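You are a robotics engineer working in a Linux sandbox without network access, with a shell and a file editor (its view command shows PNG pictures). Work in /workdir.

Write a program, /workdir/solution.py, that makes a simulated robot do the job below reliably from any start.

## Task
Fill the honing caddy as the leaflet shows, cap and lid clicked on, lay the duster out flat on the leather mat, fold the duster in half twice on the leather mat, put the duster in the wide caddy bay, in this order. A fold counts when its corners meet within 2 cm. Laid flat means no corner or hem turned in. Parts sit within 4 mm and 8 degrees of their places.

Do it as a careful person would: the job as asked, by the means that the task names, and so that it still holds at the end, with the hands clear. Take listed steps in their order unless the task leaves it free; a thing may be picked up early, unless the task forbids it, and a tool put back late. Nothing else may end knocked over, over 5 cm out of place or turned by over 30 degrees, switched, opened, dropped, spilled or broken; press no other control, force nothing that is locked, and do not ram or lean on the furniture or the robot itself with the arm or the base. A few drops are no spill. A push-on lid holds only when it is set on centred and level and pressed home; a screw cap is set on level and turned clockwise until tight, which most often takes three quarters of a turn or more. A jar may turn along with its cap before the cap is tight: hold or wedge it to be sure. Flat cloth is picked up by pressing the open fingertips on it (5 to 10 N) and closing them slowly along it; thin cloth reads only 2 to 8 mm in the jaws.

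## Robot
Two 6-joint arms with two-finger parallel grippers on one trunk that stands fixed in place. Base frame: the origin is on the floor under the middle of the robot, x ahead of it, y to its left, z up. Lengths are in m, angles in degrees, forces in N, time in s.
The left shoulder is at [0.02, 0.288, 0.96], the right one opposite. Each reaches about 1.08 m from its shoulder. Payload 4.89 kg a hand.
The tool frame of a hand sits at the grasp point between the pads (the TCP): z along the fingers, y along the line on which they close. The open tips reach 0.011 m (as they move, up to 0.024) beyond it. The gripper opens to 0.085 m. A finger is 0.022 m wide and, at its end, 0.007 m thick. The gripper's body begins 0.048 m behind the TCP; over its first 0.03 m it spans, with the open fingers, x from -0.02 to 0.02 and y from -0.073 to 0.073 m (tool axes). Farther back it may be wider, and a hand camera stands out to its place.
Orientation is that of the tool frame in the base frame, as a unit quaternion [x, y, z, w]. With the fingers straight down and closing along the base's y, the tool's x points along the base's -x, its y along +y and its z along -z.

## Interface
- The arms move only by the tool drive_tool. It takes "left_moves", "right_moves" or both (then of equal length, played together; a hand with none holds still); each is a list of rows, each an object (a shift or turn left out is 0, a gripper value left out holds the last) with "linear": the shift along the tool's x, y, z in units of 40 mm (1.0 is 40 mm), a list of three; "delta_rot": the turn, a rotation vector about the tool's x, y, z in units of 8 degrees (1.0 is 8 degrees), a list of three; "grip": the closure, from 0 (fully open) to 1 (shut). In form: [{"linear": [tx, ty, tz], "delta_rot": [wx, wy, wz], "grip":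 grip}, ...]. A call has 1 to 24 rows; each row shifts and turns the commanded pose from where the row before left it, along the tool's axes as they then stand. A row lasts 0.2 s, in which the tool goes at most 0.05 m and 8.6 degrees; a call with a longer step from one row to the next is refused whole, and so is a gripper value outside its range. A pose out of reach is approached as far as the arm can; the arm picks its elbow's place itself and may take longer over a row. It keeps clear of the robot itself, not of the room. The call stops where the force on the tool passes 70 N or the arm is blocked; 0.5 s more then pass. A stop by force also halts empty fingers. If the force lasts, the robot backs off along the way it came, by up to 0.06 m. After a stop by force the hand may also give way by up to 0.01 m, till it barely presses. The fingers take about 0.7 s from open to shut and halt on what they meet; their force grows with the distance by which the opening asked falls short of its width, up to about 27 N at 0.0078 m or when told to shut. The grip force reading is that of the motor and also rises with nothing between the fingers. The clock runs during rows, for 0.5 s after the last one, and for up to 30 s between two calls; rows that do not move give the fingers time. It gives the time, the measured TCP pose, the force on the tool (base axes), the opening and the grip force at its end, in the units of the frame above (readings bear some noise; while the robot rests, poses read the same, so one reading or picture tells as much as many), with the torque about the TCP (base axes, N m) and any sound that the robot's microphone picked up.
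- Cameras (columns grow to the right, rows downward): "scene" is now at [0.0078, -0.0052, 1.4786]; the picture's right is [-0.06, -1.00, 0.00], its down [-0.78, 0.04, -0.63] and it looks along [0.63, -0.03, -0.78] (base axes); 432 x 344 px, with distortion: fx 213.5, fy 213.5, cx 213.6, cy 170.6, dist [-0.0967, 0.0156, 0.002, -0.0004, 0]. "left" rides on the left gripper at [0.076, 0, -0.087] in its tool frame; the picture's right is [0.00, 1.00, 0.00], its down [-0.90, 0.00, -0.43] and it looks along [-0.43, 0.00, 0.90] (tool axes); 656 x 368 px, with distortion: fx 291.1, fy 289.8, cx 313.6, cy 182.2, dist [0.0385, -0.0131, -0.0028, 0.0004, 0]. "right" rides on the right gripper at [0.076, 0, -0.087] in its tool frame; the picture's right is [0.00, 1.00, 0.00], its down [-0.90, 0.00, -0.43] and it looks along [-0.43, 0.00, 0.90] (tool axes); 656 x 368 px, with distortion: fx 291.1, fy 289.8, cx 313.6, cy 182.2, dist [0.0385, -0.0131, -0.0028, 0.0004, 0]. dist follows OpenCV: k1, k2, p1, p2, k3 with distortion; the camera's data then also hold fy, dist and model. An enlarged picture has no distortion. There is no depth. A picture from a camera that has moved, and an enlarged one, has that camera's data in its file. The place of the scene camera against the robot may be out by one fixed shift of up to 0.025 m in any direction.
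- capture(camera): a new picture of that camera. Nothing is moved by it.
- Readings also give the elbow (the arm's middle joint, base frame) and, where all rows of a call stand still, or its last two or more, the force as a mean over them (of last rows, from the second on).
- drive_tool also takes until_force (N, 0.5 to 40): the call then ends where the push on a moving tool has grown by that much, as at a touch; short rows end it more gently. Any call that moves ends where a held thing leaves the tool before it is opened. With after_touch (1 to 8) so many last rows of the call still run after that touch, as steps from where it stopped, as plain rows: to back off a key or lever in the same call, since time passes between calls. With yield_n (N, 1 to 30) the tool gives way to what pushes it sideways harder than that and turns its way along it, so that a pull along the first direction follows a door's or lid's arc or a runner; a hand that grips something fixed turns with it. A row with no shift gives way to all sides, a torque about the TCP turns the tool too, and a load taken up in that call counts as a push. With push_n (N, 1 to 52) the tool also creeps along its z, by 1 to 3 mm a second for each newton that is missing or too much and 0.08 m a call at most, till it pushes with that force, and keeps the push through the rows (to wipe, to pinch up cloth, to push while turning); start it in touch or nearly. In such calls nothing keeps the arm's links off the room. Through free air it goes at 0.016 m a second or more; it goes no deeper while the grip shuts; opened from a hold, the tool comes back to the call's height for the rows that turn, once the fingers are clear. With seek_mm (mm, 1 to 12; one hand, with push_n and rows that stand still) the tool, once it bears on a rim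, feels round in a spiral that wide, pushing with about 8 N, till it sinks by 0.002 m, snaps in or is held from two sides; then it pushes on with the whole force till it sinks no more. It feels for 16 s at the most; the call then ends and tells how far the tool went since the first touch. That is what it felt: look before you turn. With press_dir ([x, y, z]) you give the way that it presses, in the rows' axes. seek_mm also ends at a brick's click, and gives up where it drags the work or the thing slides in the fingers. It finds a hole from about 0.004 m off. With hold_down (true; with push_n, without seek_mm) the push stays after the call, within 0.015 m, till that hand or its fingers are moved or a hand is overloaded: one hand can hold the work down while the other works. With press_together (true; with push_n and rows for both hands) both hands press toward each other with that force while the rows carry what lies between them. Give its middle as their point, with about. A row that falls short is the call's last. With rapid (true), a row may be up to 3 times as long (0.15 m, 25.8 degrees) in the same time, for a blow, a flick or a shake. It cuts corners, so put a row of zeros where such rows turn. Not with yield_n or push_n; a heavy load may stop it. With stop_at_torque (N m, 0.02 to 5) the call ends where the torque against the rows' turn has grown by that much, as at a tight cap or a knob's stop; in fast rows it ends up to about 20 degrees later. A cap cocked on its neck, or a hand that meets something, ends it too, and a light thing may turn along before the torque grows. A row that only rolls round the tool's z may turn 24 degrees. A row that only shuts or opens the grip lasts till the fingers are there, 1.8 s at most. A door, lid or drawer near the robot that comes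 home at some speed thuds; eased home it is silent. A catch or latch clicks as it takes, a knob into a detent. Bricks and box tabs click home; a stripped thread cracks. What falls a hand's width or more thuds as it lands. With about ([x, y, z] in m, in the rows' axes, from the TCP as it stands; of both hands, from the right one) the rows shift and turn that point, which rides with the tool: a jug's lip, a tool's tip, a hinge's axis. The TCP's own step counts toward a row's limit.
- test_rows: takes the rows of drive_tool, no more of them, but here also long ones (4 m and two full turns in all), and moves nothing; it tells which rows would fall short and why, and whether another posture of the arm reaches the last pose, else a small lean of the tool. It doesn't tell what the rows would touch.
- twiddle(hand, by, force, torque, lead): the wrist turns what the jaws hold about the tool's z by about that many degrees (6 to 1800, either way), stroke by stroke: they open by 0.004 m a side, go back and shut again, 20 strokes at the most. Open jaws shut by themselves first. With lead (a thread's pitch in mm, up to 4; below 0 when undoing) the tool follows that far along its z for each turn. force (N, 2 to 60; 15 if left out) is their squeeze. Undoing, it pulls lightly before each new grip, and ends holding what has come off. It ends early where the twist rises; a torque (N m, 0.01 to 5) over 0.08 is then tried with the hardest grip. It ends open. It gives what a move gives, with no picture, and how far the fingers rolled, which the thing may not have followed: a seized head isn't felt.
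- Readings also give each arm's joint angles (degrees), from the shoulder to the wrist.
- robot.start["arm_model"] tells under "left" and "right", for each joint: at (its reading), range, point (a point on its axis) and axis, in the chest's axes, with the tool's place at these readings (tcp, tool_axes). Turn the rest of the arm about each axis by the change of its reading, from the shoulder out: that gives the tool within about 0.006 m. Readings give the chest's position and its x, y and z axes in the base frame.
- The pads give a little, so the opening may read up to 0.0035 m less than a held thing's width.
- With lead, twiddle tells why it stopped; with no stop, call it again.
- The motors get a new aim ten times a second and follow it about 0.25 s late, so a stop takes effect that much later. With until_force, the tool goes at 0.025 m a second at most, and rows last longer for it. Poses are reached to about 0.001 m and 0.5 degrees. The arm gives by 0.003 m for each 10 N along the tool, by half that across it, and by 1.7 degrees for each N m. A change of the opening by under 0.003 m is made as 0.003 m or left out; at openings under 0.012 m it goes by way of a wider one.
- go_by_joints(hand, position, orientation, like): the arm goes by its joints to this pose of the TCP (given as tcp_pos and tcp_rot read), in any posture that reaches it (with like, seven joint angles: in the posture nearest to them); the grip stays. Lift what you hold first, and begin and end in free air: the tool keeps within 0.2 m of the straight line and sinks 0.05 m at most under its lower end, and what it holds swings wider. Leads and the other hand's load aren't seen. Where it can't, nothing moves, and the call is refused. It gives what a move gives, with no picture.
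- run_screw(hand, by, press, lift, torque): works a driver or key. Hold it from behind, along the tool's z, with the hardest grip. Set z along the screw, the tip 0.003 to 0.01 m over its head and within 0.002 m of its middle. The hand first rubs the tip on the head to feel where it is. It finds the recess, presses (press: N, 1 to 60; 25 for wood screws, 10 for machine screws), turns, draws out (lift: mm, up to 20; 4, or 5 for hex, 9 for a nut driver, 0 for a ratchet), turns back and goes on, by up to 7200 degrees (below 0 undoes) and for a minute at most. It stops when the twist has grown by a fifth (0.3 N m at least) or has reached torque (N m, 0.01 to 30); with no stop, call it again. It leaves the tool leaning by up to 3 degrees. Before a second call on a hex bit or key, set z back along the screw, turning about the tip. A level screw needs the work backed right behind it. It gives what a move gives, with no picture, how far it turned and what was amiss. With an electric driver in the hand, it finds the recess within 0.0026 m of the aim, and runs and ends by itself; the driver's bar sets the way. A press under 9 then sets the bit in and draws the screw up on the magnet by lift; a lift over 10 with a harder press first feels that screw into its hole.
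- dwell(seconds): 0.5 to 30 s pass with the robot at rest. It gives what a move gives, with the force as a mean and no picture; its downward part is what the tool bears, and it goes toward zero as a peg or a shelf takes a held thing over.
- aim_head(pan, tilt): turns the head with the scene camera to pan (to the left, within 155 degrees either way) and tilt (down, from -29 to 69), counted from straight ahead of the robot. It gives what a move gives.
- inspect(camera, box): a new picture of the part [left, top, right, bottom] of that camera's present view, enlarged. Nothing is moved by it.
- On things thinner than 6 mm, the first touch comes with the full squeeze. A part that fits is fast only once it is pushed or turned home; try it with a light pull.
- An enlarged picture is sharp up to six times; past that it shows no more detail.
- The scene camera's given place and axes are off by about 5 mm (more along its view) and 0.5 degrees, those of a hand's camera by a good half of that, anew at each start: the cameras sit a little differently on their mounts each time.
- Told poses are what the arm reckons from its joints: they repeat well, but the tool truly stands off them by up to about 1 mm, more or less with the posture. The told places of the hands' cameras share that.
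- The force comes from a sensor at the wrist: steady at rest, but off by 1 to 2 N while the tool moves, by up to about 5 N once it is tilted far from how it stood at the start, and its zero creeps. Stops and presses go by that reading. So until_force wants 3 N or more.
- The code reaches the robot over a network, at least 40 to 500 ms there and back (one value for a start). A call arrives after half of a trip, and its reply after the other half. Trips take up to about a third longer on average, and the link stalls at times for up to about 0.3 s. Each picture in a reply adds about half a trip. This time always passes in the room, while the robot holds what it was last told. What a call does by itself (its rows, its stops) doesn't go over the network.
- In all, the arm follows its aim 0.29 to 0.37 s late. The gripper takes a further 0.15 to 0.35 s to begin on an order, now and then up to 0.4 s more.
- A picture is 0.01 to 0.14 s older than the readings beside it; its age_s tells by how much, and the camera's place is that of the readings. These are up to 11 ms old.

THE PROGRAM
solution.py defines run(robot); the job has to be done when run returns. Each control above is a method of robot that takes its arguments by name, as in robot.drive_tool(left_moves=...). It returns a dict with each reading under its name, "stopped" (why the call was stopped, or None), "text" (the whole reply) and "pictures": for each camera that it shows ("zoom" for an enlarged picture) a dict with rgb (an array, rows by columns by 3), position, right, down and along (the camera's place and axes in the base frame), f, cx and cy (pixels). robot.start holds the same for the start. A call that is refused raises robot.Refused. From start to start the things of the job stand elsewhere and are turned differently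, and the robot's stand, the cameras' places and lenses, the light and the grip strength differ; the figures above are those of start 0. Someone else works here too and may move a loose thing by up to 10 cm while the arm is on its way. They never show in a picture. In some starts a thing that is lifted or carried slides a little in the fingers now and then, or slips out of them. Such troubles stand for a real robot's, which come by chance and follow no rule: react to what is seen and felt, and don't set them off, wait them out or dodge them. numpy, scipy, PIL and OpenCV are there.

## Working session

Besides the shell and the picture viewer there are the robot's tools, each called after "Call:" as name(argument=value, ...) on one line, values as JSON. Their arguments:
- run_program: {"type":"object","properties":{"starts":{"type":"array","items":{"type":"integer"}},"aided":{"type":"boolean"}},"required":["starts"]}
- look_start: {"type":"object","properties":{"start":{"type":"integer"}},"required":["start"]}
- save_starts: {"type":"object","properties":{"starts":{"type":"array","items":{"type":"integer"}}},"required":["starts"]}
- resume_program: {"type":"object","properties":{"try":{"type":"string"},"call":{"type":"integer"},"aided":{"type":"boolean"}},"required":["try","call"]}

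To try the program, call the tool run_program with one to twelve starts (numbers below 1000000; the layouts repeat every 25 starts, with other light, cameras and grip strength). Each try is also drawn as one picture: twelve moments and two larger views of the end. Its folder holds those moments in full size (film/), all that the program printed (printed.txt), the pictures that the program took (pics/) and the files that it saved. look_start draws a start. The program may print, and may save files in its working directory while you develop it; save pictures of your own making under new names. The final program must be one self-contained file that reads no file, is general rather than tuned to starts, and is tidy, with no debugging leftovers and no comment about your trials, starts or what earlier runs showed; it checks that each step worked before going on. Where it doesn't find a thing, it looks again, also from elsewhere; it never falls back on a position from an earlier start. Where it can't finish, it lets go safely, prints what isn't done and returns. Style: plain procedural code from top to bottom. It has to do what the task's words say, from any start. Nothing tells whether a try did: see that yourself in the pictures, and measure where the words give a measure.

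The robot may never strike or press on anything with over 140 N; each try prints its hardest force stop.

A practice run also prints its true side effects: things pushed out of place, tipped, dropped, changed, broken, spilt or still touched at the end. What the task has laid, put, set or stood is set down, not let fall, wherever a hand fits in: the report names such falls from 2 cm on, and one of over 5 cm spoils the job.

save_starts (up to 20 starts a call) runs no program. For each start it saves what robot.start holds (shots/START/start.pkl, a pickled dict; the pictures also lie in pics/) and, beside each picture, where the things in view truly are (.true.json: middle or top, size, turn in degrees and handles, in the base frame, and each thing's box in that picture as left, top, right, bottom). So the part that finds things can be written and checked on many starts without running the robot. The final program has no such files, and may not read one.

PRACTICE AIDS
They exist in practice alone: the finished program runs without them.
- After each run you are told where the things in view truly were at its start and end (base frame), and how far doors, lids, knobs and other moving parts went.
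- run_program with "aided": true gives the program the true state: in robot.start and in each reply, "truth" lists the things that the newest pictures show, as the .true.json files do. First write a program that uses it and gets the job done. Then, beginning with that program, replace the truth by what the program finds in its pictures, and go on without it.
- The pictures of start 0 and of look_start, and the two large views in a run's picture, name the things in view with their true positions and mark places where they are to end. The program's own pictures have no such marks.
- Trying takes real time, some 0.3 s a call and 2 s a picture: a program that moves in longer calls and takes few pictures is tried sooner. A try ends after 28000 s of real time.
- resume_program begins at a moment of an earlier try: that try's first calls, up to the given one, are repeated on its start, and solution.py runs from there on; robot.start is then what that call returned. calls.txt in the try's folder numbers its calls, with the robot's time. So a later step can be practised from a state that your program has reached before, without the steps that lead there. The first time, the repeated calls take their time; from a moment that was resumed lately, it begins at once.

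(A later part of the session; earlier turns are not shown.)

```bash
cd /workdir; ls; wc -l src/*.py
```

```text
dev
pics
runs
shots
solution.py
src
start0
tools
   181 src/a_kin.py
   141 src/b_move.py
    74 src/c_cam.py
    59 src/d_colour.py
   108 src/e_things.py
   252 src/f_see.py
   122 src/g_survey.py
   148 src/h_plan.py
   288 src/i_parts.py
   167 src/j_cloth_see.py
   436 src/k_cloth.py
    19 src/z_run.py
  1995 total
```

```bash
cd /workdir; cat src/k_cloth.py
```

```text
# ---------------------------------------------------------------- handling the duster

ALONG, BACK = np.eye(3)[:2]
HANDS = {"right": 1, "left": -1}
PINCH_OPENING, PINCH_INSET, CREASE_OPENING, ROLL_OPENING, ROLL_DEPTH = 0.072, 0.013, 0.042, 0.046, 0.016
THINNEST = 0.0014
TIME_ALLOWED = 4500
STILL = {"linear": [0, 0, 0]}
FOLD_STOPS = [(0.02, 0.13, 0.1), (0.13, 0.128, 0.4), (0.11, 0.11, 0.4), (0.055, 0.09, 0.6), (-0.052, 0.012, 1.2)]
TOW_HEIGHTS = [(0, 0.022), (0.04, 0.045), (0.11, 0.066), (0.2, 0.066), (0.25, 0.045)]
HANG_HEIGHTS = [(0, 0.022), (0.04, 0.045), (0.08, 0.08), (0.13, 0.11), (0.17, 0.115)]
VAR = {"inset": 0.05}
DRAW_ROOM = (0.25, 0.165, 0.18, 0.205)


def on_top(point, height=0.0):
    """The point at this height above the mat or the bare bench, whichever is there."""
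    return flat(point, height + MAT_THICK * (np.abs(point[:2]).max() < MAT_HALF))


def is_level(start, end, spare):
    """Whether a strip of this half width lies all on the mat or all on the bare bench."""
    strip = np.vstack([np.linspace(start, end, 6) + side * spare * leftward(unit(end - start)) for side in (-1, 1)])
    return np.ptp([on_top(point)[2] for point in strip]) == 0 and within(np.eye(4), BENCH_TOP, strip).all()


def hand_at(job, place, camera_side, pointing=0.0):
    """The tool pose with the shut fingertips at this place, and the fingers pointing down and so much aside."""
    return job["bench"] @ pose(place, tool_axes(pointing - UP, camera_side)) @ pose(-tip_reach(0) * UP)


def hand_on(job, place, camera_side, lean=0.0):
    """The tool pose with the fingertips bearing on this place, and the wrist leaning to the camera's side."""
    T = hand_at(job, on_top(place), camera_side, -lean * camera_side)
    return T @ pose([-0.011 * np.sign(lean), 0, 0])


def hand_under(job, place, way, lean, opening, roll=0.0):
    """The tool pose with the tip of the lower finger at this place, and the fingers leaning to point this way."""
    axes = tool_axes(lean * way - UP, -leftward(way)) @ turn(UP, roll)
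    return job["bench"] @ pose(place, axes) @ pose([0, -opening / 2, -tip_reach(opening)])


def to_shoulder(job, hand, place):
    return unit(flat(apply(inverse(job["bench"]), ARM_BASE * [1, HANDS[hand], 1]) - place))


def fingertips(job, T):
    return apply(inverse(job["bench"]) @ T, tip_reach(0) * UP)


def abreast(job, stops, spacing, across=-BACK, aside=0.0):
    """Paths of both hands side by side, through stops: how far ahead of the mat's middle, how high, how leaning."""
    splay, ahead = np.clip(6 * (0.2 - spacing), 0, 0.6), leftward(across)
    splays = {"left": splay * across[0] / 2, "right": splay * (1 - across[0] / 2)}
    return {hand: [hand_at(job, flat(far * ahead + (side * spacing / 2 - aside) * across, height + 0.01 * splays[hand]),
                           side * across, lean * ahead - side * splays[hand] * np.hypot(1, lean) * across) for far, height, lean in stops]
            for hand, side in HANDS.items()}


def is_clear(job, paths, opening):
    """Whether the arms can go through these poses together, clear of the room and of each other."""
    solids, last = obstacles(job, ["mat", "duster"]), {}
    legs = len(next(iter(paths.values()))) - 1
    for at in np.linspace(0, legs, 4 * legs + 1):
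        balls = []
        for hand, path in paths.items():
            joints = solve_arm(hand, blend(path[int(at)], path[min(int(at) + 1, legs)], at % 1), 5)
            if joints is None or np.abs(joints - last.get(hand, joints)).max() > 90:
                return False
            last[hand] = joints
            balls.append(arm_balls(hand, joints, opening if at == 0 else 0.0))
        if distance_to(solids, np.vstack(balls) * [1, 1, 1, 1.1] + [0, 0, 0.006, 0]) < 0.003:
            return False
        if len(balls) == 2 and distance_between(*balls) < 0:
            return False
    return True


def wrench(job, hand):
    return np.array([force(job, hand), job["now"][hand + "_ft_torque"]]) @ tcp(job, hand)[:3, :3]


def touch_down(job, poses, opening):
    """Sets the fingertips on the cloth; gives what each wrist read just before, or None if it couldn't get there."""
    poses = {hand: poses[hand] @ pose((tip_reach(0) - tip_reach(opening)) * UP) for hand in HANDS if hand in poses}
    if not get_to(job, {hand: shifted(T, 0.07 * UP) for hand, T in poses.items()}, opening):
        return None
    drive(job, {hand: [shifted(T, 0.015 * UP)] for hand, T in poses.items()}, step=0.02, rest=2)
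    free = {hand: wrench(job, hand) for hand in poses}
    for hand, T in poses.items():
        drive(job, {hand: [shifted(T, -0.003 * UP)]}, step=0.004, until_force=5)
    return free


def has_cloth(job, hands, thickest=0.012):
    """Whether the shut jaws of each hand hold cloth; if not, they all let go."""
    held = [gap(job, hand) for hand in hands]
    if min(held) < THINNEST or max(held) > thickest:
        unpinch(job, hands, max(held) + 0.03)
        return False
    return True


def pinch(job, poses, opening=PINCH_OPENING, spare=0.0):
    """Presses both open fingertips evenly on the cloth and gathers it; tells whether each hand holds some."""
    free = touch_down(job, poses, opening)
    if free is None:
        return False
    uneven = dict.fromkeys(poses, 0.0)
    for _ in range(5):
        rows = {hand + "_moves": [{"delta_rot": [-0.12 * share, 0, 0]}, STILL, STILL, STILL] for hand, share in uneven.items()}
        note(job, job["robot"].drive_tool(**rows, push_n=8))
        for hand in poses:
            push, torque = wrench(job, hand) - free[hand]
            uneven[hand] = float(np.clip((torque[0] + tip_reach(opening) * push[1]) / min(push[2], -4) / (opening / 2 + 0.004), -1, 1))
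        if max(map(abs, uneven.values())) < 0.3:
            break
    for _ in range(4):
        count = int(max(gap(job, hand) for hand in poses) / 0.008) + 2
        rows = {hand + "_moves": [{"grip": closure(width if width > 0.013 else spare)} for width in np.linspace(gap(job, hand), 0, count)[1:]]
                + [STILL] * 2 for hand in poses}
        if not note(job, job["robot"].drive_tool(**rows, push_n=8))["stopped"]:
            break
    rise(job, poses, 0.008, step=0.004, rest=1)
    return has_cloth(job, poses)


def roll_up(job, hand, place, inward, run):
    """Rolls all plies of a folded edge up into the jaws; tells whether they hold it."""
    if not touch_down(job, {hand: hand_on(job, place, leftward(inward))}, ROLL_OPENING):
        return False
    step = (run / 9 / 0.04 * job["bench"][:3, :3] @ inward @ tcp(job, hand)[:3, :3]).tolist()
    rows = [{"linear": step, "grip": closure(width)} for width in np.minimum(np.linspace(0.078, 0.014, 9), ROLL_OPENING)]
    note(job, job["robot"].drive_tool(**{hand + "_moves": [STILL] * 2 + rows + [STILL]}, push_n=6))
    rise(job, [hand], 0.005)
    grip(job, hand, 0)
    return has_cloth(job, [hand])


def unpinch(job, hands, opening=0.03):
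    """Opens leaning fingers upward and upright ones to both sides, and draws them off the cloth."""
    poses = {hand: tcp(job, hand) for hand in hands}
    poses = {hand: T @ pose([0, opening / 2 * np.clip(3 * T[2, 1], -1, 1), 0]) for hand, T in poses.items()}
    drive(job, {hand: [T] for hand, T in poses.items()}, step=opening / 4, openings=dict.fromkeys(hands, opening), rest=2)
    away = {hand: -0.09 * T[2, 1] * flat(T[:3, 1]) for hand, T in poses.items()}
    drive(job, {hand: [shifted(T, away[hand] + 0.015 * UP), shifted(T, away[hand] + 0.06 * UP)] for hand, T in poses.items()}, step=0.015)


def trail(job, paths, step=0.02):
    """Trails the held cloth along these paths; if the hands are stopped on the way, they set it down there."""
    stopped = drive(job, paths, step=step, rest=1)
    if stopped:
        rise(job, paths, 0.02 - min(fingertips(job, tcp(job, hand))[2] for hand in paths), step=0.005, until_force=6)
        unpinch(job, paths)
    return not stopped


def smooth_out(job, way):
    """Undoes both pinches: the front fingertips press on the cloth's last strip and draw it this way as they open."""
    widths, rows = np.minimum(np.arange(0.014, 0.122, 0.005), 0.084), {}
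    for first in (STILL, {"grip": closure(widths[0])}):
        note(job, job["robot"].drive_tool(left_moves=[first], right_moves=[first]))
        for hand in HANDS:
            rise(job, [hand], -0.016, step=0.003, until_force=4)
    for hand in HANDS:
        axes = job["bench"][:3, :3].T @ tcp(job, hand)[:3, :3]
        front = np.column_stack([0 * widths, np.sign(way @ axes[:, 1]) * widths / 2, tip_reach(widths)])
        rows[hand + "_moves"] = [STILL] * 2 + [{"linear": ((0.005 * way @ axes - shift) / 0.04).tolist(), "grip": closure(width)}
                                               for shift, width in zip(np.diff(front, axis=0), widths[1:])] + [STILL]
    note(job, job["robot"].drive_tool(**rows, push_n=6))
    rise(job, HANDS, 0.06, step=0.015)


def corner_holds(job, hand, corner, side):
    """Ways to pinch the cloth near a corner, best on this one of its two hems."""
    tip, inward, hem = corner["tip"], corner["inward"], corner["hems"][side]
    holds = [(cost + 1.5 * (corner["runs"][side] < 0.06), tip + 0.06 * hem + (1 - 2 * side) * inset * leftward(hem), hem, inset, 0.15)
             for cost, inset in ((0, PINCH_INSET), (0.4, 0.028), (1.0, 0.043))] + [(1, tip + 0.043 * inward, inward, 0.03, 0.19)]
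    if corner["angle"] < 62:
        holds = [(1, tip + 0.022 * inward, leftward(inward), 0.015, 0.22), (3, tip + 0.043 * inward, inward, 0.03, 0.19)]
    holds = [{"cost": cost + 2 * abs(lean), "pose": hand_on(job, place, way * leftward(line), lean), "inset": inset, "drop": drop}
             for cost, place, line, inset, drop in holds if is_level(place - 0.043 * line, place + 0.043 * line, 0.012)
             for way in (1, -1) for lean in (0, 0.25, -0.25, 0.5, -0.5)]
    return [hold for hold in holds if is_clear(job, {hand: [hold["pose"]]}, PINCH_OPENING)]


def plan_lay(job, cloth, mistrust):
    """How both hands take the duster up by two neighbouring corners, and which way they trail it, the same face up."""
    corners, options = cloth_corners(cloth), []
    holds = {(k, hand, side): corner_holds(job, hand, corner, side) for k, corner in enumerate(corners) for hand in HANDS for side in (0, 1)}
    doubts = [corner["doubt"] + mistrust(corner["tip"]) for corner in corners]
    for (i, first), (k, second) in itertools.permutations(enumerate(corners), 2):
        span, side = second["tip"] - first["tip"], np.roll(cloth["rim"], -first["at"], 0)[:second["at"] - first["at"]]
        doubt = (doubts[i] + doubts[k] + 230 * max(0, norm(span) - SIDE - 0.005) + 12 * abs(len(side) / 1000 - SIDE)
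                 + 50 * np.max((side - first["tip"]) @ leftward(unit(span))))
        for hands in itertools.permutations(HANDS):
            for A, B in itertools.product(holds[i, hands[0], 0], holds[k, hands[1], 1]):
                twist = 2 + (A["pose"][:3, 0] - B["pose"][:3, 0]) @ job["bench"][:3, :3] @ unit(span)
                options.append((1.5 * doubt + A["cost"] + B["cost"] + 1.5 * twist, dict(zip(hands, (A, B))), -HANDS[hands[0]]))
    for _, pair, toward in sorted(options, key=lambda option: option[0])[:1500]:
        spacing = norm(fingertips(job, pair["left"]["pose"]) - fingertips(job, pair["right"]["pose"])) - 0.01
        drop = max(hold["drop"] for hold in pair.values())
        tops = abreast(job, [(0, drop + 0.04, 0.9)], spacing)
        paths = {hand: [hold["pose"], shifted(hold["pose"], 0.03 * UP), shifted(blend(hold["pose"], tops[hand][0], 0.3), 0.06 * UP), tops[hand][0]]
                 for hand, hold in pair.items()}
        if spacing > 0.075 and is_clear(job, paths, PINCH_OPENING):
            return {"paths": paths, "toward": toward, "drop": drop, "aside": (pair["right"]["inset"] - pair["left"]["inset"]) / 2}
    return None


def lay(job, plan):
    """Takes the duster up, stretches it, trails it out on the mat and turns its last strip outward."""
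    toward, drop = plan["toward"], plan["drop"]
    if not pinch(job, {hand: path[0] for hand, path in plan["paths"].items()}):
        return False
    job["cloth near"] = MAT_CORNERS
    top = (0, drop + 0.04, 0.9)
    if not trail(job, {hand: path[2:] for hand, path in plan["paths"].items()}, 0.03):
        return False
    drive(job, abreast(job, [top], SIDE - 0.01), step=0.0025, until_force=3)
    spacing = norm(fingertips(job, tcp(job, "right")) - fingertips(job, tcp(job, "left"))) - 0.005
    stops = [top] + [(-0.135 * toward, drop + height, 0.75 - 0.25 * toward) for height in (0.02, -0.01)]
    stops += [(far * toward + (drop - 0.15) * (toward - 1) / 2, height, lean * (0.44 * toward + 0.06))
              for far, height, lean in ((-0.005, 0.045, 0.6), (0.038, 0.038, 1), (0.022, 0.013, 1), (0.025, 0.013, -0.24))]
    if not trail(job, abreast(job, stops, spacing, aside=plan["aside"] - 0.015), 0.025):
        return False
    smooth_out(job, toward * ALONG)
    return True


def draws(job, hems):
    """Ways to draw the duster by a straight hem, so that what is slack or tucked under behind it comes out.

    Each is its gain, the hem's number, two points of the hem and where they are to go."""
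    for k, hem in enumerate(hems):
        way, along, repeats = heading(90 * k - 90), heading(90 * k), job["pulls"].count(k)
        lack = max(hems[k - 2]["fault"], *(SIDE - hems[k - flank]["length"] for flank in (1, 3)))
        here, aside = hem["ends"].mean(0) @ way, hem["ends"].mean(0) @ along
        wish = SIDE / 2 if lack < 0.009 else 0.14 if here + 2 * lack < 0.145 else min(here + 2 * lack + 0.025, DRAW_ROOM[k])
        shares = np.array([[-1], [1]]) * (0.3 if repeats == 1 and lack < 0.015 else 0.5)
        for far in (wish, min(wish, 0.157)):
            gain = min(lack - 0.005, (far - here) / 2) + 0.3 * (SIDE / 2 - here) - max(0, hem["fault"] - 0.007) - 0.002 * max(0, hem["skew"] - 2)
            if gain > 0.003 and far > np.max(hem["ends"] @ way) and hem["fault"] < 0.014 and hem["length"] > 0.19 and repeats < 3:
                middle = far * way + (aside - np.clip(aside, (here - far) / 10, (far - here) / 10)) * along
                yield (gain / (1 + repeats), k, hem["ends"].mean(0) + shares * np.diff(hem["ends"], axis=0),
                       middle + shares * min(SIDE + 0.002, norm(hem["ends"][1] - hem["ends"][0]) + 0.015) * along)


def stretches(hems):
    """Ways to pull two corners apart that lie too near to each other, in the same form as the draws."""
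    for i, k in itertools.combinations(range(4), 2):
        ends = np.array([hems[i]["ends"][0], hems[k]["ends"][0]])
        lack = (np.sqrt(2) * SIDE if k - i == 2 else SIDE - 0.003) - norm(ends[1] - ends[0])
        yield lack, STRETCH, ends, ends + np.outer((-1, 1), (lack / 2 + 0.004) * unit(ends[1] - ends[0]))


def plan_pull(job, cloth):
    """The most useful stretch or draw that the arms can make: its number, and the paths of both hands."""
    hems, middle = hems_of(cloth), cloth["rim"].mean(0)
    is_open = on_mat(cloth) and max(hem["fault"] for hem in hems) < 0.0135 and misfit(cloth, SIDE) < 0.022
    options = stretches(hems) if is_open and job["pulls"][-2:] != [STRETCH] * 2 else draws(job, hems)
    for (_, number, ends, goals), lean, swing in itertools.product(sorted(options, key=lambda option: -option[0]), (0.15, 0.45, 0.8, 1.2), (0, -30)):
        paths = {}
        for hand, k in zip(HANDS, np.argsort(ends @ (BACK - ALONG / 2))):
            heel, camera_side = 0.008 * unit(flat(goals[k] - ends[k])), turn(UP, swing) @ to_shoulder(job, hand, ends[k])
            places = np.linspace(ends[k], goals[k], int(norm(goals[k] - ends[k]) / 0.008) + 3) + 0.019 * unit(middle - ends[k])
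            paths[hand] = [shifted(hand_on(job, place - heel, camera_side, lean), job["bench"][:3, :3] @ heel) for place in places]
        if is_clear(job, {hand: [path[0], path[-1]] for hand, path in paths.items()}, 0.0):
            return number, paths
    return None


def pull(job, paths):
    """Presses the shut fingertips on the cloth and draws it along."""
    if touch_down(job, {hand: path[0] for hand, path in paths.items()}, 0.0):
        sunk = {hand: (tcp(job, hand)[2, 3] - path[0][2, 3] - 0.0005) * UP for hand, path in paths.items()}
        drive(job, {hand: [shifted(T, sunk[hand]) for T in path[1:]] for hand, path in paths.items()}, step=0.012, push_n=6, rest=1)
        rise(job, paths, 0.06, step=0.02)


def shake_out(job, cloth):
    """Lifts the duster with one hand, as near to its loose end as that gets, so that it falls open, and trails it onto the mat."""
    depth, chance = ndimage.distance_transform_edt(cloth["area"]), job["chance"]
    places = cloth["origin"] + flat(np.argwhere(depth > min(30, 0.6 * depth.max()))[:, ::-1]) / 1000
    places = places[np.argsort(places @ -heading(chance.normal(35, 5 + 8 * len(job["lays"]))))]
    away = -to_shoulder(job, "right", places.mean(0))
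    for share, height in itertools.product(np.linspace(0, 0.99, 60) ** 4, (0, BAY[2], SHAPES["caddy"]["height"])):
        place, camera_side = places[int(share * len(places))], heading(chance.uniform(0, 360))
        path = [shifted(hand_on(job, place, camera_side, -0.3 * round(0.7 * camera_side @ away)), height * UP)]
        path += [hand_at(job, stop, camera_side, 0.6 * away) for stop in (flat(place, 0.34), (0.13, 0, 0.34), (0.13, 0, 0.28), (-0.14, 0, 0.025))]
        if is_clear(job, {"right": path}, CREASE_OPENING):
            if pinch(job, {"right": path[0]}, CREASE_OPENING) and trail(job, {"right": path[1:]}, 0.03):
                unpinch(job, ["right"])
                job["cloth near"] = MAT_CORNERS
            return


def flatten(job, cloth):
    """One step toward a flat duster: a pull if it lies nearly open, or else a new lay; a tight heap is shaken out first."""
    plan = len(job["pulls"]) < np.interp(share_shown(cloth), (0.7, 0.9, 0.97), (0, 3, 9)) and plan_pull(job, cloth)
    if plan:
        job["pulls"].append(plan[0])
        pull(job, plan[1])
        job["cloth near"] = np.vstack([cloth["rim"], *(fingertips(job, path[-1]) for path in plan[1].values())])
        return
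    lays = job["lays"]
    toward = lays[-1] if lays and lays[-1] != SHAKEN else 0
    front = np.max(toward * cloth["rim"][:, 0])
    if lays[-2:] != [0, 0] and (share_shown(cloth) > 0.29 or lays[-1:] == [SHAKEN]):
        plan = plan_lay(job, cloth, lambda tip: (toward * tip[0] > front - 0.07) + job["chance"].uniform(0, min(len(lays) / 5, 1.5)))
    if not plan:
        shake_out(job, cloth)
    job.update({"pulls": [], "lays": lays + [plan["toward"] * lay(job, plan) if plan else SHAKEN]})


def fold_once(job, cloth):
    """Pinches up the middle line at both side hems and lays the two halves down on one another."""
    right, left = (on_edge(cloth, hem["corners"].mean(0), hem["outward"]) for hem in hems_of(cloth)[::2])
    across, spacing = unit(right - left), norm(right - left) - 2 * PINCH_INSET
    poses = {hand: hand_on(job, (left + right + side * spacing * across) / 2, side * across) for hand, side in HANDS.items()}
    paths = {hand: [shifted(poses[hand], 0.08 * UP)] + path for hand, path in abreast(job, FOLD_STOPS, spacing - 0.002).items()}
    if pinch(job, poses, CREASE_OPENING, 0.0015) and trail(job, paths, 0.015):
        unpinch(job, HANDS)


def carry_over(job, fold, inward, ahead, spacing):
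    """Paths on which both hands turn the near end of the halved duster over, about this point on its folded edge."""
    paths = {"left": [], "right": []}
    for angle, slack, right_lean, left_lean in ((25, 0.002, 0.8, 1.6), (45, 0.004, 0.4, 2.2), (70, 0.006, 0.3, 2.5), (90, 0.006, 0.3, 2.5),
                                                (110, 0.006, 0.3, 2.2), (135, 0.005, 0.3, 2), (155, 0.003, 0.3, 1.6), (173, 0, 0.3, 1.2)):
        spoke, short = turn(-inward, angle) @ -ahead, np.interp(angle, (110, 155), (0, 0.0065))
        hub = fold + 0.004 * angle / 180 * inward
        paths["left"].append(hand_under(job, hub + (0.101 - slack) * spoke + ROLL_DEPTH * inward, inward, left_lean, 0, 180 - angle))
        place = hub + (0.09 - slack - short) * spoke + spacing * inward - 0.008 * unit(right_lean * ahead - UP)
        paths["right"].append(hand_under(job, place, ahead, right_lean, 0.003))
    return paths


def fold_again(job, cloth):
    """The left hand lifts the near end by its fold, the right one slides in under it to the hems, and both turn it over."""
    hems = hems_of(cloth)[1]
    inward, ahead = hems["outward"], leftward(hems["outward"])
    corner = on_edge(cloth, hems["corners"][0] - 0.118 * inward + 0.022 * ahead, inward)
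    corner = flat(corner - 0.022 * ahead, MAT_THICK)
    spacing = max(0.09, (hems["corners"][0] - corner) @ inward - 0.023)
    frame = pose(corner, np.column_stack([inward, ahead, UP]))

    def left(*place, lean=1.2):
        return hand_under(job, apply(frame, place), inward, lean, 0, 180)

    def right(*place, opening=0.04, roll=0):
        return hand_under(job, apply(frame, place), ahead, 1.2, opening, roll)

    if not (get_to(job, {"right": right(0.06, -0.08, 0.04)}, 0.04) and roll_up(job, "left", corner + 0.02 * ahead, inward, 0.036)
            and trail(job, {"left": [left(0.018, 0.02, 0.012, lean=0.8), left(0.026, 0.026, 0.045)]}, 0.01)):
        return
    drive(job, {"right": [right(0.038, far, 0.013, roll=35) for far in (-0.02, 0.022)]}, step=0.012, rest=1)
    if not trail(job, {"right": [right(0.07, 0.024, 0.009, roll=10), right(spacing, 0.024, 0.008)],
                       "left": [left(0.022, 0.024, 0.035), left(ROLL_DEPTH, 0.02, 0.012)]}, 0.008):
        return
    drive(job, {"right": [right(spacing, 0.024, 0.009, opening=0.003)]}, step=0.006, openings={"right": 0}, rest=3)
    paths = carry_over(job, corner + (hems["length"] / 2 - 0.001) * ahead, inward, ahead, spacing)
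    if has_cloth(job, HANDS) and trail(job, paths, 0.012):
        T, way = tcp(job, "right"), job["bench"][:3, :3] @ ahead
        drive(job, {"right": [shifted(T, 0.022 * way + 0.002 * UP)]}, step=0.006, openings={"right": 0.045}, rest=1)
        drive(job, {"right": [shifted(T, 0.05 * way + height * UP) for height in (0.004, 0.04)]}, step=0.008, rest=1)
        unpinch(job, ["left"])


def towed(held, inward, end, back):
    """Where the fingertips go, and which way the folded duster trails, when it is towed along the bench and over the bay's wall."""
    bend = held + inward * ((end - held) @ leftward(back)) / (inward @ leftward(back))
    stops, tail = [], held + 0.075 * inward
    for share in np.linspace(0.04, 1, 13):
        place = flat((1 - share) ** 2 * held + 2 * share * (1 - share) * bend + share ** 2 * end)
        way = unit(flat(tail - place))
        tail = place + 0.075 * way
        stops.append((flat(place, np.interp((place - end) @ back, *zip(*TOW_HEIGHTS))), way))
    return stops


def carried(held, inward, end, back):
    """The same when it is carried over all that stands in the way, and drawn over the bay's wall at last."""
    stops = [(flat(held + 0.02 * inward, height), inward) for height in (0.08, 0.242)]
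    return stops + [(flat(end + far * back, height), back) for far, height in [(0.04, 0.242), (0.12, 0.17)] + HANG_HEIGHTS[::-1]]


def plan_stow(job, held, inward):
    """The right hand's path that trails the folded duster into the bay, or None."""
    caddy = inverse(job["bench"]) @ job["things"]["caddy"]
    bay, backs = apply(caddy, BAY), [caddy[:3, :3] @ heading(angle) for angle in range(0, 360, 90)]
    ways = [(towed, backs[2])] * int(backs[2] @ ALONG < -0.9) + [(carried, back) for back in sorted(backs, key=lambda back: -back @ inward)]
    for (way_there, back), lean, aside in itertools.product(ways, (0.6, 0.45, 0.3, 0.8, 0.15, 0), (0.004, 0.013, -0.02)):
        end = bay - 0.038 * back + aside * leftward(back)
        stops = way_there(held, inward, end, back)
        path = [hand_at(job, place, leftward(way), lean * way) for place, way in stops]
        away = shifted(path[-1], job["bench"][:3, :3] @ flat(-0.045 * lean * back, 0.02))
        if is_clear(job, {"right": path}, 0.0) and is_clear(job, {"right": [away]}, 0.03):
            return path
    return None


def stow(job, cloth):
    """Takes the folded duster by its last fold, near the hems so that its corners keep together, and lays it in the wide bay."""
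    find_caddy(job, survey(job, [apply(inverse(job["bench"]), job["things"]["caddy"][:3, 3])[0]]))
    fold = hems_of(cloth)[0]
    inward = -fold["outward"]
    place = on_edge(cloth, fold["corners"][1] + VAR["inset"] * leftward(inward), inward)
    path = plan_stow(job, place + ROLL_DEPTH * inward, inward)
    if path and roll_up(job, "right", place, inward, 0.03) and trail(job, {"right": path}, 0.015):
        unpinch(job, ["right"])
        job["cloth near"] = apply(inverse(job["bench"]) @ job["things"]["caddy"], box_corners(BAY, BAY_HALF))


# What the duster is to become, step by step: the move that leads there, the check of it, and the height of its outline then.
STAGES = [("laid flat", flatten, is_flat, 0.003), ("folded once", fold_once, is_halved, 0.005),
          ("folded twice", fold_again, is_quartered, 0.008), ("put in the bay", stow, is_stowed, 0.013)]


def tend_duster(job):
    """Takes the duster through its stages, looking after each move and starting anew after a mishap; gives how many it passed."""
    done = 0
    while job["now"]["time"] < TIME_ALLOWED:
        cloth = see_cloth(job, STAGES[done][3])
        if cloth is None:
            break
        done = next((stage + 1 for stage in (done, max(done - 1, 0)) if STAGES[stage][2](job, cloth)), 0)
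        if done == len(STAGES):
            break
        if done:
            job.update({"pulls": [], "lays": []})
        STAGES[done][1](job, cloth)
    return done
```

```bash
cd /workdir; cat src/j_cloth_see.py; cat src/z_run.py; cat dev/full.py
```

```text
# ---------------------------------------------------------------- seeing the duster (places count from the mat's middle)

SIDE, QUARTER = 0.245, 0.12
MAT_HALF, MAT_THICK = 0.153, 0.003
MAT_CORNERS = box_corners(0, (0.14, 0.14, 0))
BAY, BAY_HALF = np.array([-0.074, 0, 0.008]), np.array([0.092, 0.095, 0])
STRETCH, SHAKEN = -1, "shaken"


def flat(points, height=0.0):
    points = np.asarray(points, float)[..., :2]
    return np.concatenate([points, np.full_like(points[..., :1], height)], -1)


def leftward(way):
    return np.cross(UP, flat(way))


def cloth_map(job, views, middle, level):
    """The duster as seen from straight above, a pixel to the millimetre, or None."""
    origin = flat(middle, level) - [0.28, 0.28, 0]
    grid = apply(job["bench"], origin + flat(np.dstack(np.meshgrid(*[np.arange(560) / 1000] * 2))))
    pixels = [project(view, grid) for view in views]
    clear = np.array([sample(clear_area(view), at) > 0.99 for view, at in zip(views, pixels)])
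    yellow = np.array([sample(cloth_patch(view).astype(np.float32), at) > 0.5 for view, at in zip(views, pixels)])
    area = np.all(yellow | ~clear, axis=0) & np.any(yellow & clear, axis=0)
    if area.sum() < 4000:
        return None
    rim = max(cv2.findContours(area.astype(np.uint8), cv2.RETR_EXTERNAL, cv2.CHAIN_APPROX_NONE)[0], key=len)[:, 0]
    whole = ndimage.binary_erosion(clear.any(0), iterations=3)[rim[:, 1], rim[:, 0]].all()
    rim = ndimage.gaussian_filter1d(rim.astype(float), 1.2, axis=0, mode="wrap")
    marks = np.concatenate([[0], np.cumsum(norm(np.diff(rim, axis=0)))])
    rim = np.column_stack([np.interp(np.arange(marks[-1]), marks, column) for column in rim.T])
    shade = np.array([np.log(sample(view["rgb"], at).mean(2) + 4) for view, at in zip(views, pixels)])
    return {"origin": origin, "area": area, "raised": np.any(yellow & clear, axis=0) & ~area, "shade": shade,
            "rim": origin + flat(rim) / 1000, "whole": whole}


def rest_hands(job, hands):
    for hand in hands:
        if norm(tcp(job, hand)[:3, 3] - REST[hand][:3, 3]) > 0.02:
            travel(job, hand, REST[hand], 0.03, ignore=["duster"])


def get_to(job, goals, opening):
    """Takes free hands to their goals, if need be in the other order and by way of their resting places."""
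    for order in ([*goals], [*goals][::-1], [*goals]):
        if all(travel(job, hand, goals[hand], opening, ignore=["duster"]) for hand in order):
            return True
        rest_hands(job, 2 * order)
    return False


def see_cloth(job, level):
    """Looks at the duster from two sides, first where it should lie and then all round; None if it isn't found."""
    bench, around = job["bench"], job["cloth near"]
    rest_hands(job, ["left"])
    for middle, half in (((around.min(0) + around.max(0)) / 2, np.ptp(around, axis=0) / 2 + 0.03),
                         ((0, -0.15, 0), (0.3, 0.26, 0)), ((0.1, -0.05, 0), (0.35, 0.3, 0))):
        points = apply(bench, box_corners(flat(middle, 0.01), flat(half, 0.01)))
        views = [go_and_look(job, "right", points, 0.27 + half[1], bench[:3, :3] @ (slant, 0.15, -1)) for slant in (-0.2, 0.2)]
        cloth = cloth_map(job, [view for view in views if view], middle, level) if any(views) else None
        if cloth and cloth["whole"]:
            note_heap(job, next(filter(None, views)))
            return cloth
    return None


def near(cloth, point, reach):
    rows, columns = np.ogrid[:560, :560]
    x, y = 1000 * (point - cloth["origin"])[:2]
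    return np.hypot(columns - x, rows - y) < 1000 * reach


def creases(cloth):
    """How sharply the brightness changes at each place inside the duster."""
    slopes = [ndimage.gaussian_gradient_magnitude(shade, 1.3) for shade in cloth["shade"]]
    return np.mean(slopes, axis=0) * ndimage.binary_erosion(cloth["area"], iterations=5)


def straight_run(side):
    """How far a stretch of the outline keeps straight, and its way."""
    length = 25
    while length + 5 < len(side) and np.ptp(side[3:length + 5] @ leftward(unit(side[length + 5] - side[3]))) < 0.003 + length / 30000:
        length += 5
    return length / 1000, unit(side[min(length, 90)] - side[4])


def cloth_corners(cloth):
    """The points of the outline that may be true corners, in their order round it, each with its two hems."""
    rim, found, lines = cloth["rim"], [], creases(cloth)

    def angles(reach):
        before, after = unit(np.roll(rim, reach, 0) - rim), unit(np.roll(rim, -reach, 0) - rim)
        return np.degrees(np.arctan2(np.cross(before, after)[:, 2], (before * after).sum(1))) % 360

    close, wide = angles(6), angles(24)
    blunt = 0.4 * close + 0.6 * wide
    for k in np.flatnonzero((blunt == ndimage.minimum_filter1d(blunt, 51, mode="wrap")) & (blunt < 140)):
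        runs, hems = zip(*[straight_run(rim[(k + way * np.arange(245)) % len(rim)]) for way in (-1, 1)])
        inward = unit(rim[k - 24] + rim[(k + 24) % len(rim)] - 2 * rim[k])
        tip = rim[k] - 0.002 * inward
        odds = (lines[near(cloth, tip, 0.04)].sum() / 20 + 1.35 * np.log(10 + cloth["raised"][near(cloth, tip, 0.025)].sum())
                + max(0, wide[k] - 90) / 20 - 12 * norm(tip - rim.mean(0)) - 6)
        found.append({"tip": tip, "inward": inward, "hems": hems, "runs": runs, "angle": wide[k], "at": k, "doubt": np.logaddexp(0, odds)})
    return found


def hems_of(cloth):
    """The four sides of a duster that lies more or less foursquare, anticlockwise from the one at the bench's front."""
    rim = cloth["rim"]
    angle = wrap(cv2.minAreaRect((1000 * rim[:, :2]).astype(np.float32))[2], 90)
    marks = [np.argmax(rim @ heading(angle + diagonal)) for diagonal in (-135, -45, 45, 135, -135)]
    sides = [rim[first - np.arange((first - last) % len(rim) + 1)] for first, last in zip(marks, marks[1:])]
    trunks = [side[len(side) // 7:len(side) - len(side) // 7] for side in sides]
    skews = [np.clip(wrap(bearing(np.linspace(-1, 1, len(trunk)) @ trunk) - angle - 90 * k), -30, 30) for k, trunk in enumerate(trunks)]
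    outwards = np.array([heading(angle + skew + 90 * k - 90) for k, skew in enumerate(skews)])
    fars = np.array([trunk.mean(0) @ way for trunk, way in zip(trunks, outwards)])
    corners = flat([np.linalg.solve(outwards[[k - 1, k], :2], fars[[k - 1, k]]) for k in (0, 1, 2, 3, 0)], rim[0, 2])
    blunt = norm(corners - rim.mean(0)) - norm(rim[marks] - rim.mean(0))
    return [{"ends": side[[0, -1]], "corners": corners[k:k + 2], "outward": outwards[k], "length": norm(corners[k + 1] - corners[k]),
             "skew": abs(skews[k] - np.median(skews)), "fault": max(np.ptp(side @ outwards[k]), *blunt[k:k + 2])} for k, side in enumerate(sides)]


def on_edge(cloth, place, inward):
    """The point of the outline that lies in line with this place, and near it."""
    rim = cloth["rim"] - place
    return place + np.mean(rim[np.argsort(np.abs(rim @ leftward(inward)) + norm(rim))[:16]] @ inward) * inward


def share_shown(cloth):
    return cloth["area"].sum() / (1000 * SIDE) ** 2


def misfit(cloth, side):
    """How far the duster's outline is from a square with straight sides of this length."""
    return max(max(hem["fault"], abs(hem["length"] - side)) for hem in hems_of(cloth))


def on_mat(cloth):
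    return np.abs(cloth["rim"][:, :2]).max() < MAT_HALF


def is_flat(job, cloth):
    """Whether the duster lies on the mat with every hem and corner out, and square enough to be folded."""
    a, b, c, d = (hem["ends"][0] for hem in hems_of(cloth))
    shear = abs(norm(a - c) - norm(b - d))
    return on_mat(cloth) and misfit(cloth, SIDE + 0.003) < 0.0115 and shear < 0.0065 + 0.002 * job["pulls"].count(STRETCH)


def is_halved(job, cloth):
    """Whether it lies on the mat in half; a ply that stood out would make it longer or wider than that."""
    near_end, hems, _, _ = hems_of(cloth)
    width, length = (np.ptp(cloth["rim"] @ way) for way in (hems["outward"], leftward(hems["outward"])))
    return (on_mat(cloth) and hems["fault"] < 0.01 and hems["length"] > 0.236 and length < 0.256 and width < 0.132
            and near_end["length"] > 0.106 and share_shown(cloth) > 0.45)


def is_quartered(job, cloth):
    return on_mat(cloth) and misfit(cloth, QUARTER) < 0.017


def is_stowed(job, cloth):
    in_bay = within(job["things"]["caddy"], (BAY - BAY_HALF, BAY + BAY_HALF), apply(job["bench"], cloth["rim"]))
    return in_bay.all() and misfit(cloth, QUARTER) < 0.017


# ---------------------------------------------------------------- the job

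def new_job(robot):
    return {"robot": robot, "now": robot.start, "things": {}, "seated": [], "heap": [], "paint": {}, "heard": [],
            "pulls": [], "lays": [], "chance": np.random.default_rng(0),
            "mount error": {camera: np.eye(4) for camera in ("left", "right", "scene")}}


def run(robot):
    job = new_job(robot)
    if not get_to_know(job):
        print("Not done: anything, as the caddy and the mat weren't found.")
        return
    done = tend_duster(job) if fill_caddy(job) else 0
    rest_hands(job, 2 * [*HANDS])
    undone = [name + " in its place" for name in SEATS if name not in job["seated"]] + ["duster " + stage[0] for stage in STAGES[done:]]
    print("Not done: " + ", ".join(undone) + "." if undone else "Done.")
_fill = fill_caddy
def fill_caddy(job):
    r = _CADDY and _fill(job); log('CADDY', r, 'real', round(time.time() - _t0)); return True
_CAP = 1200; _CADDY = False
_flatten = STAGES[0][1]
def flatten(job, cloth):
    global TIME_ALLOWED
    if time.time() - _t0 > _CAP: TIME_ALLOWED = 0; return log('CAP')
    _flatten(job, cloth)
STAGES[0] = (STAGES[0][0], flatten, *STAGES[0][2:])
_trail = trail
def trail(job, paths, step=.02):
    by = sys._getframe(1).f_code.co_name
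    if by == 'fold_once': jaws(job, 'left'); jaws(job, 'right')
    if by != 'stow': return _trail(job, paths, step)
    for tag, part in (('held', slice(0, 7)), ('near', slice(7, 11)), ('over', slice(11, None)))[:3 if len(paths['right']) > 11 else 2]:
        jaws(job, 'right'); look(job, 'scene', box_corners(tcp(job, 'right')[:3, 3] + [-.03, .03, -.03], (.1, .1, 0))); state(job, tag)
        if not _trail(job, {'right': paths['right'][part]}, step): return False
    return True
_stow = STAGES[3][1]; _k = [0]
def stow(job, cloth):
    k = which(job['robot']) + _k[0]; _k[0] += 1
    VAR.update(inset=(.046, .058)[k % 2]); log('VAR', VAR['inset'])
    _stow(job, cloth)
STAGES[3] = (STAGES[3][0], stow, *STAGES[3][2:])
_plan_stow = plan_stow
def plan_stow(job, *a):
    job = dict(job, things=dict(job['things']))
    for n in SEATS: job['things'][n] = seat_of(job, n)
    p = _plan_stow(job, *a); log('VAR lean', p and round(float(np.tan(np.arccos(-p[-1][2, 2]))), 2)); return p
```

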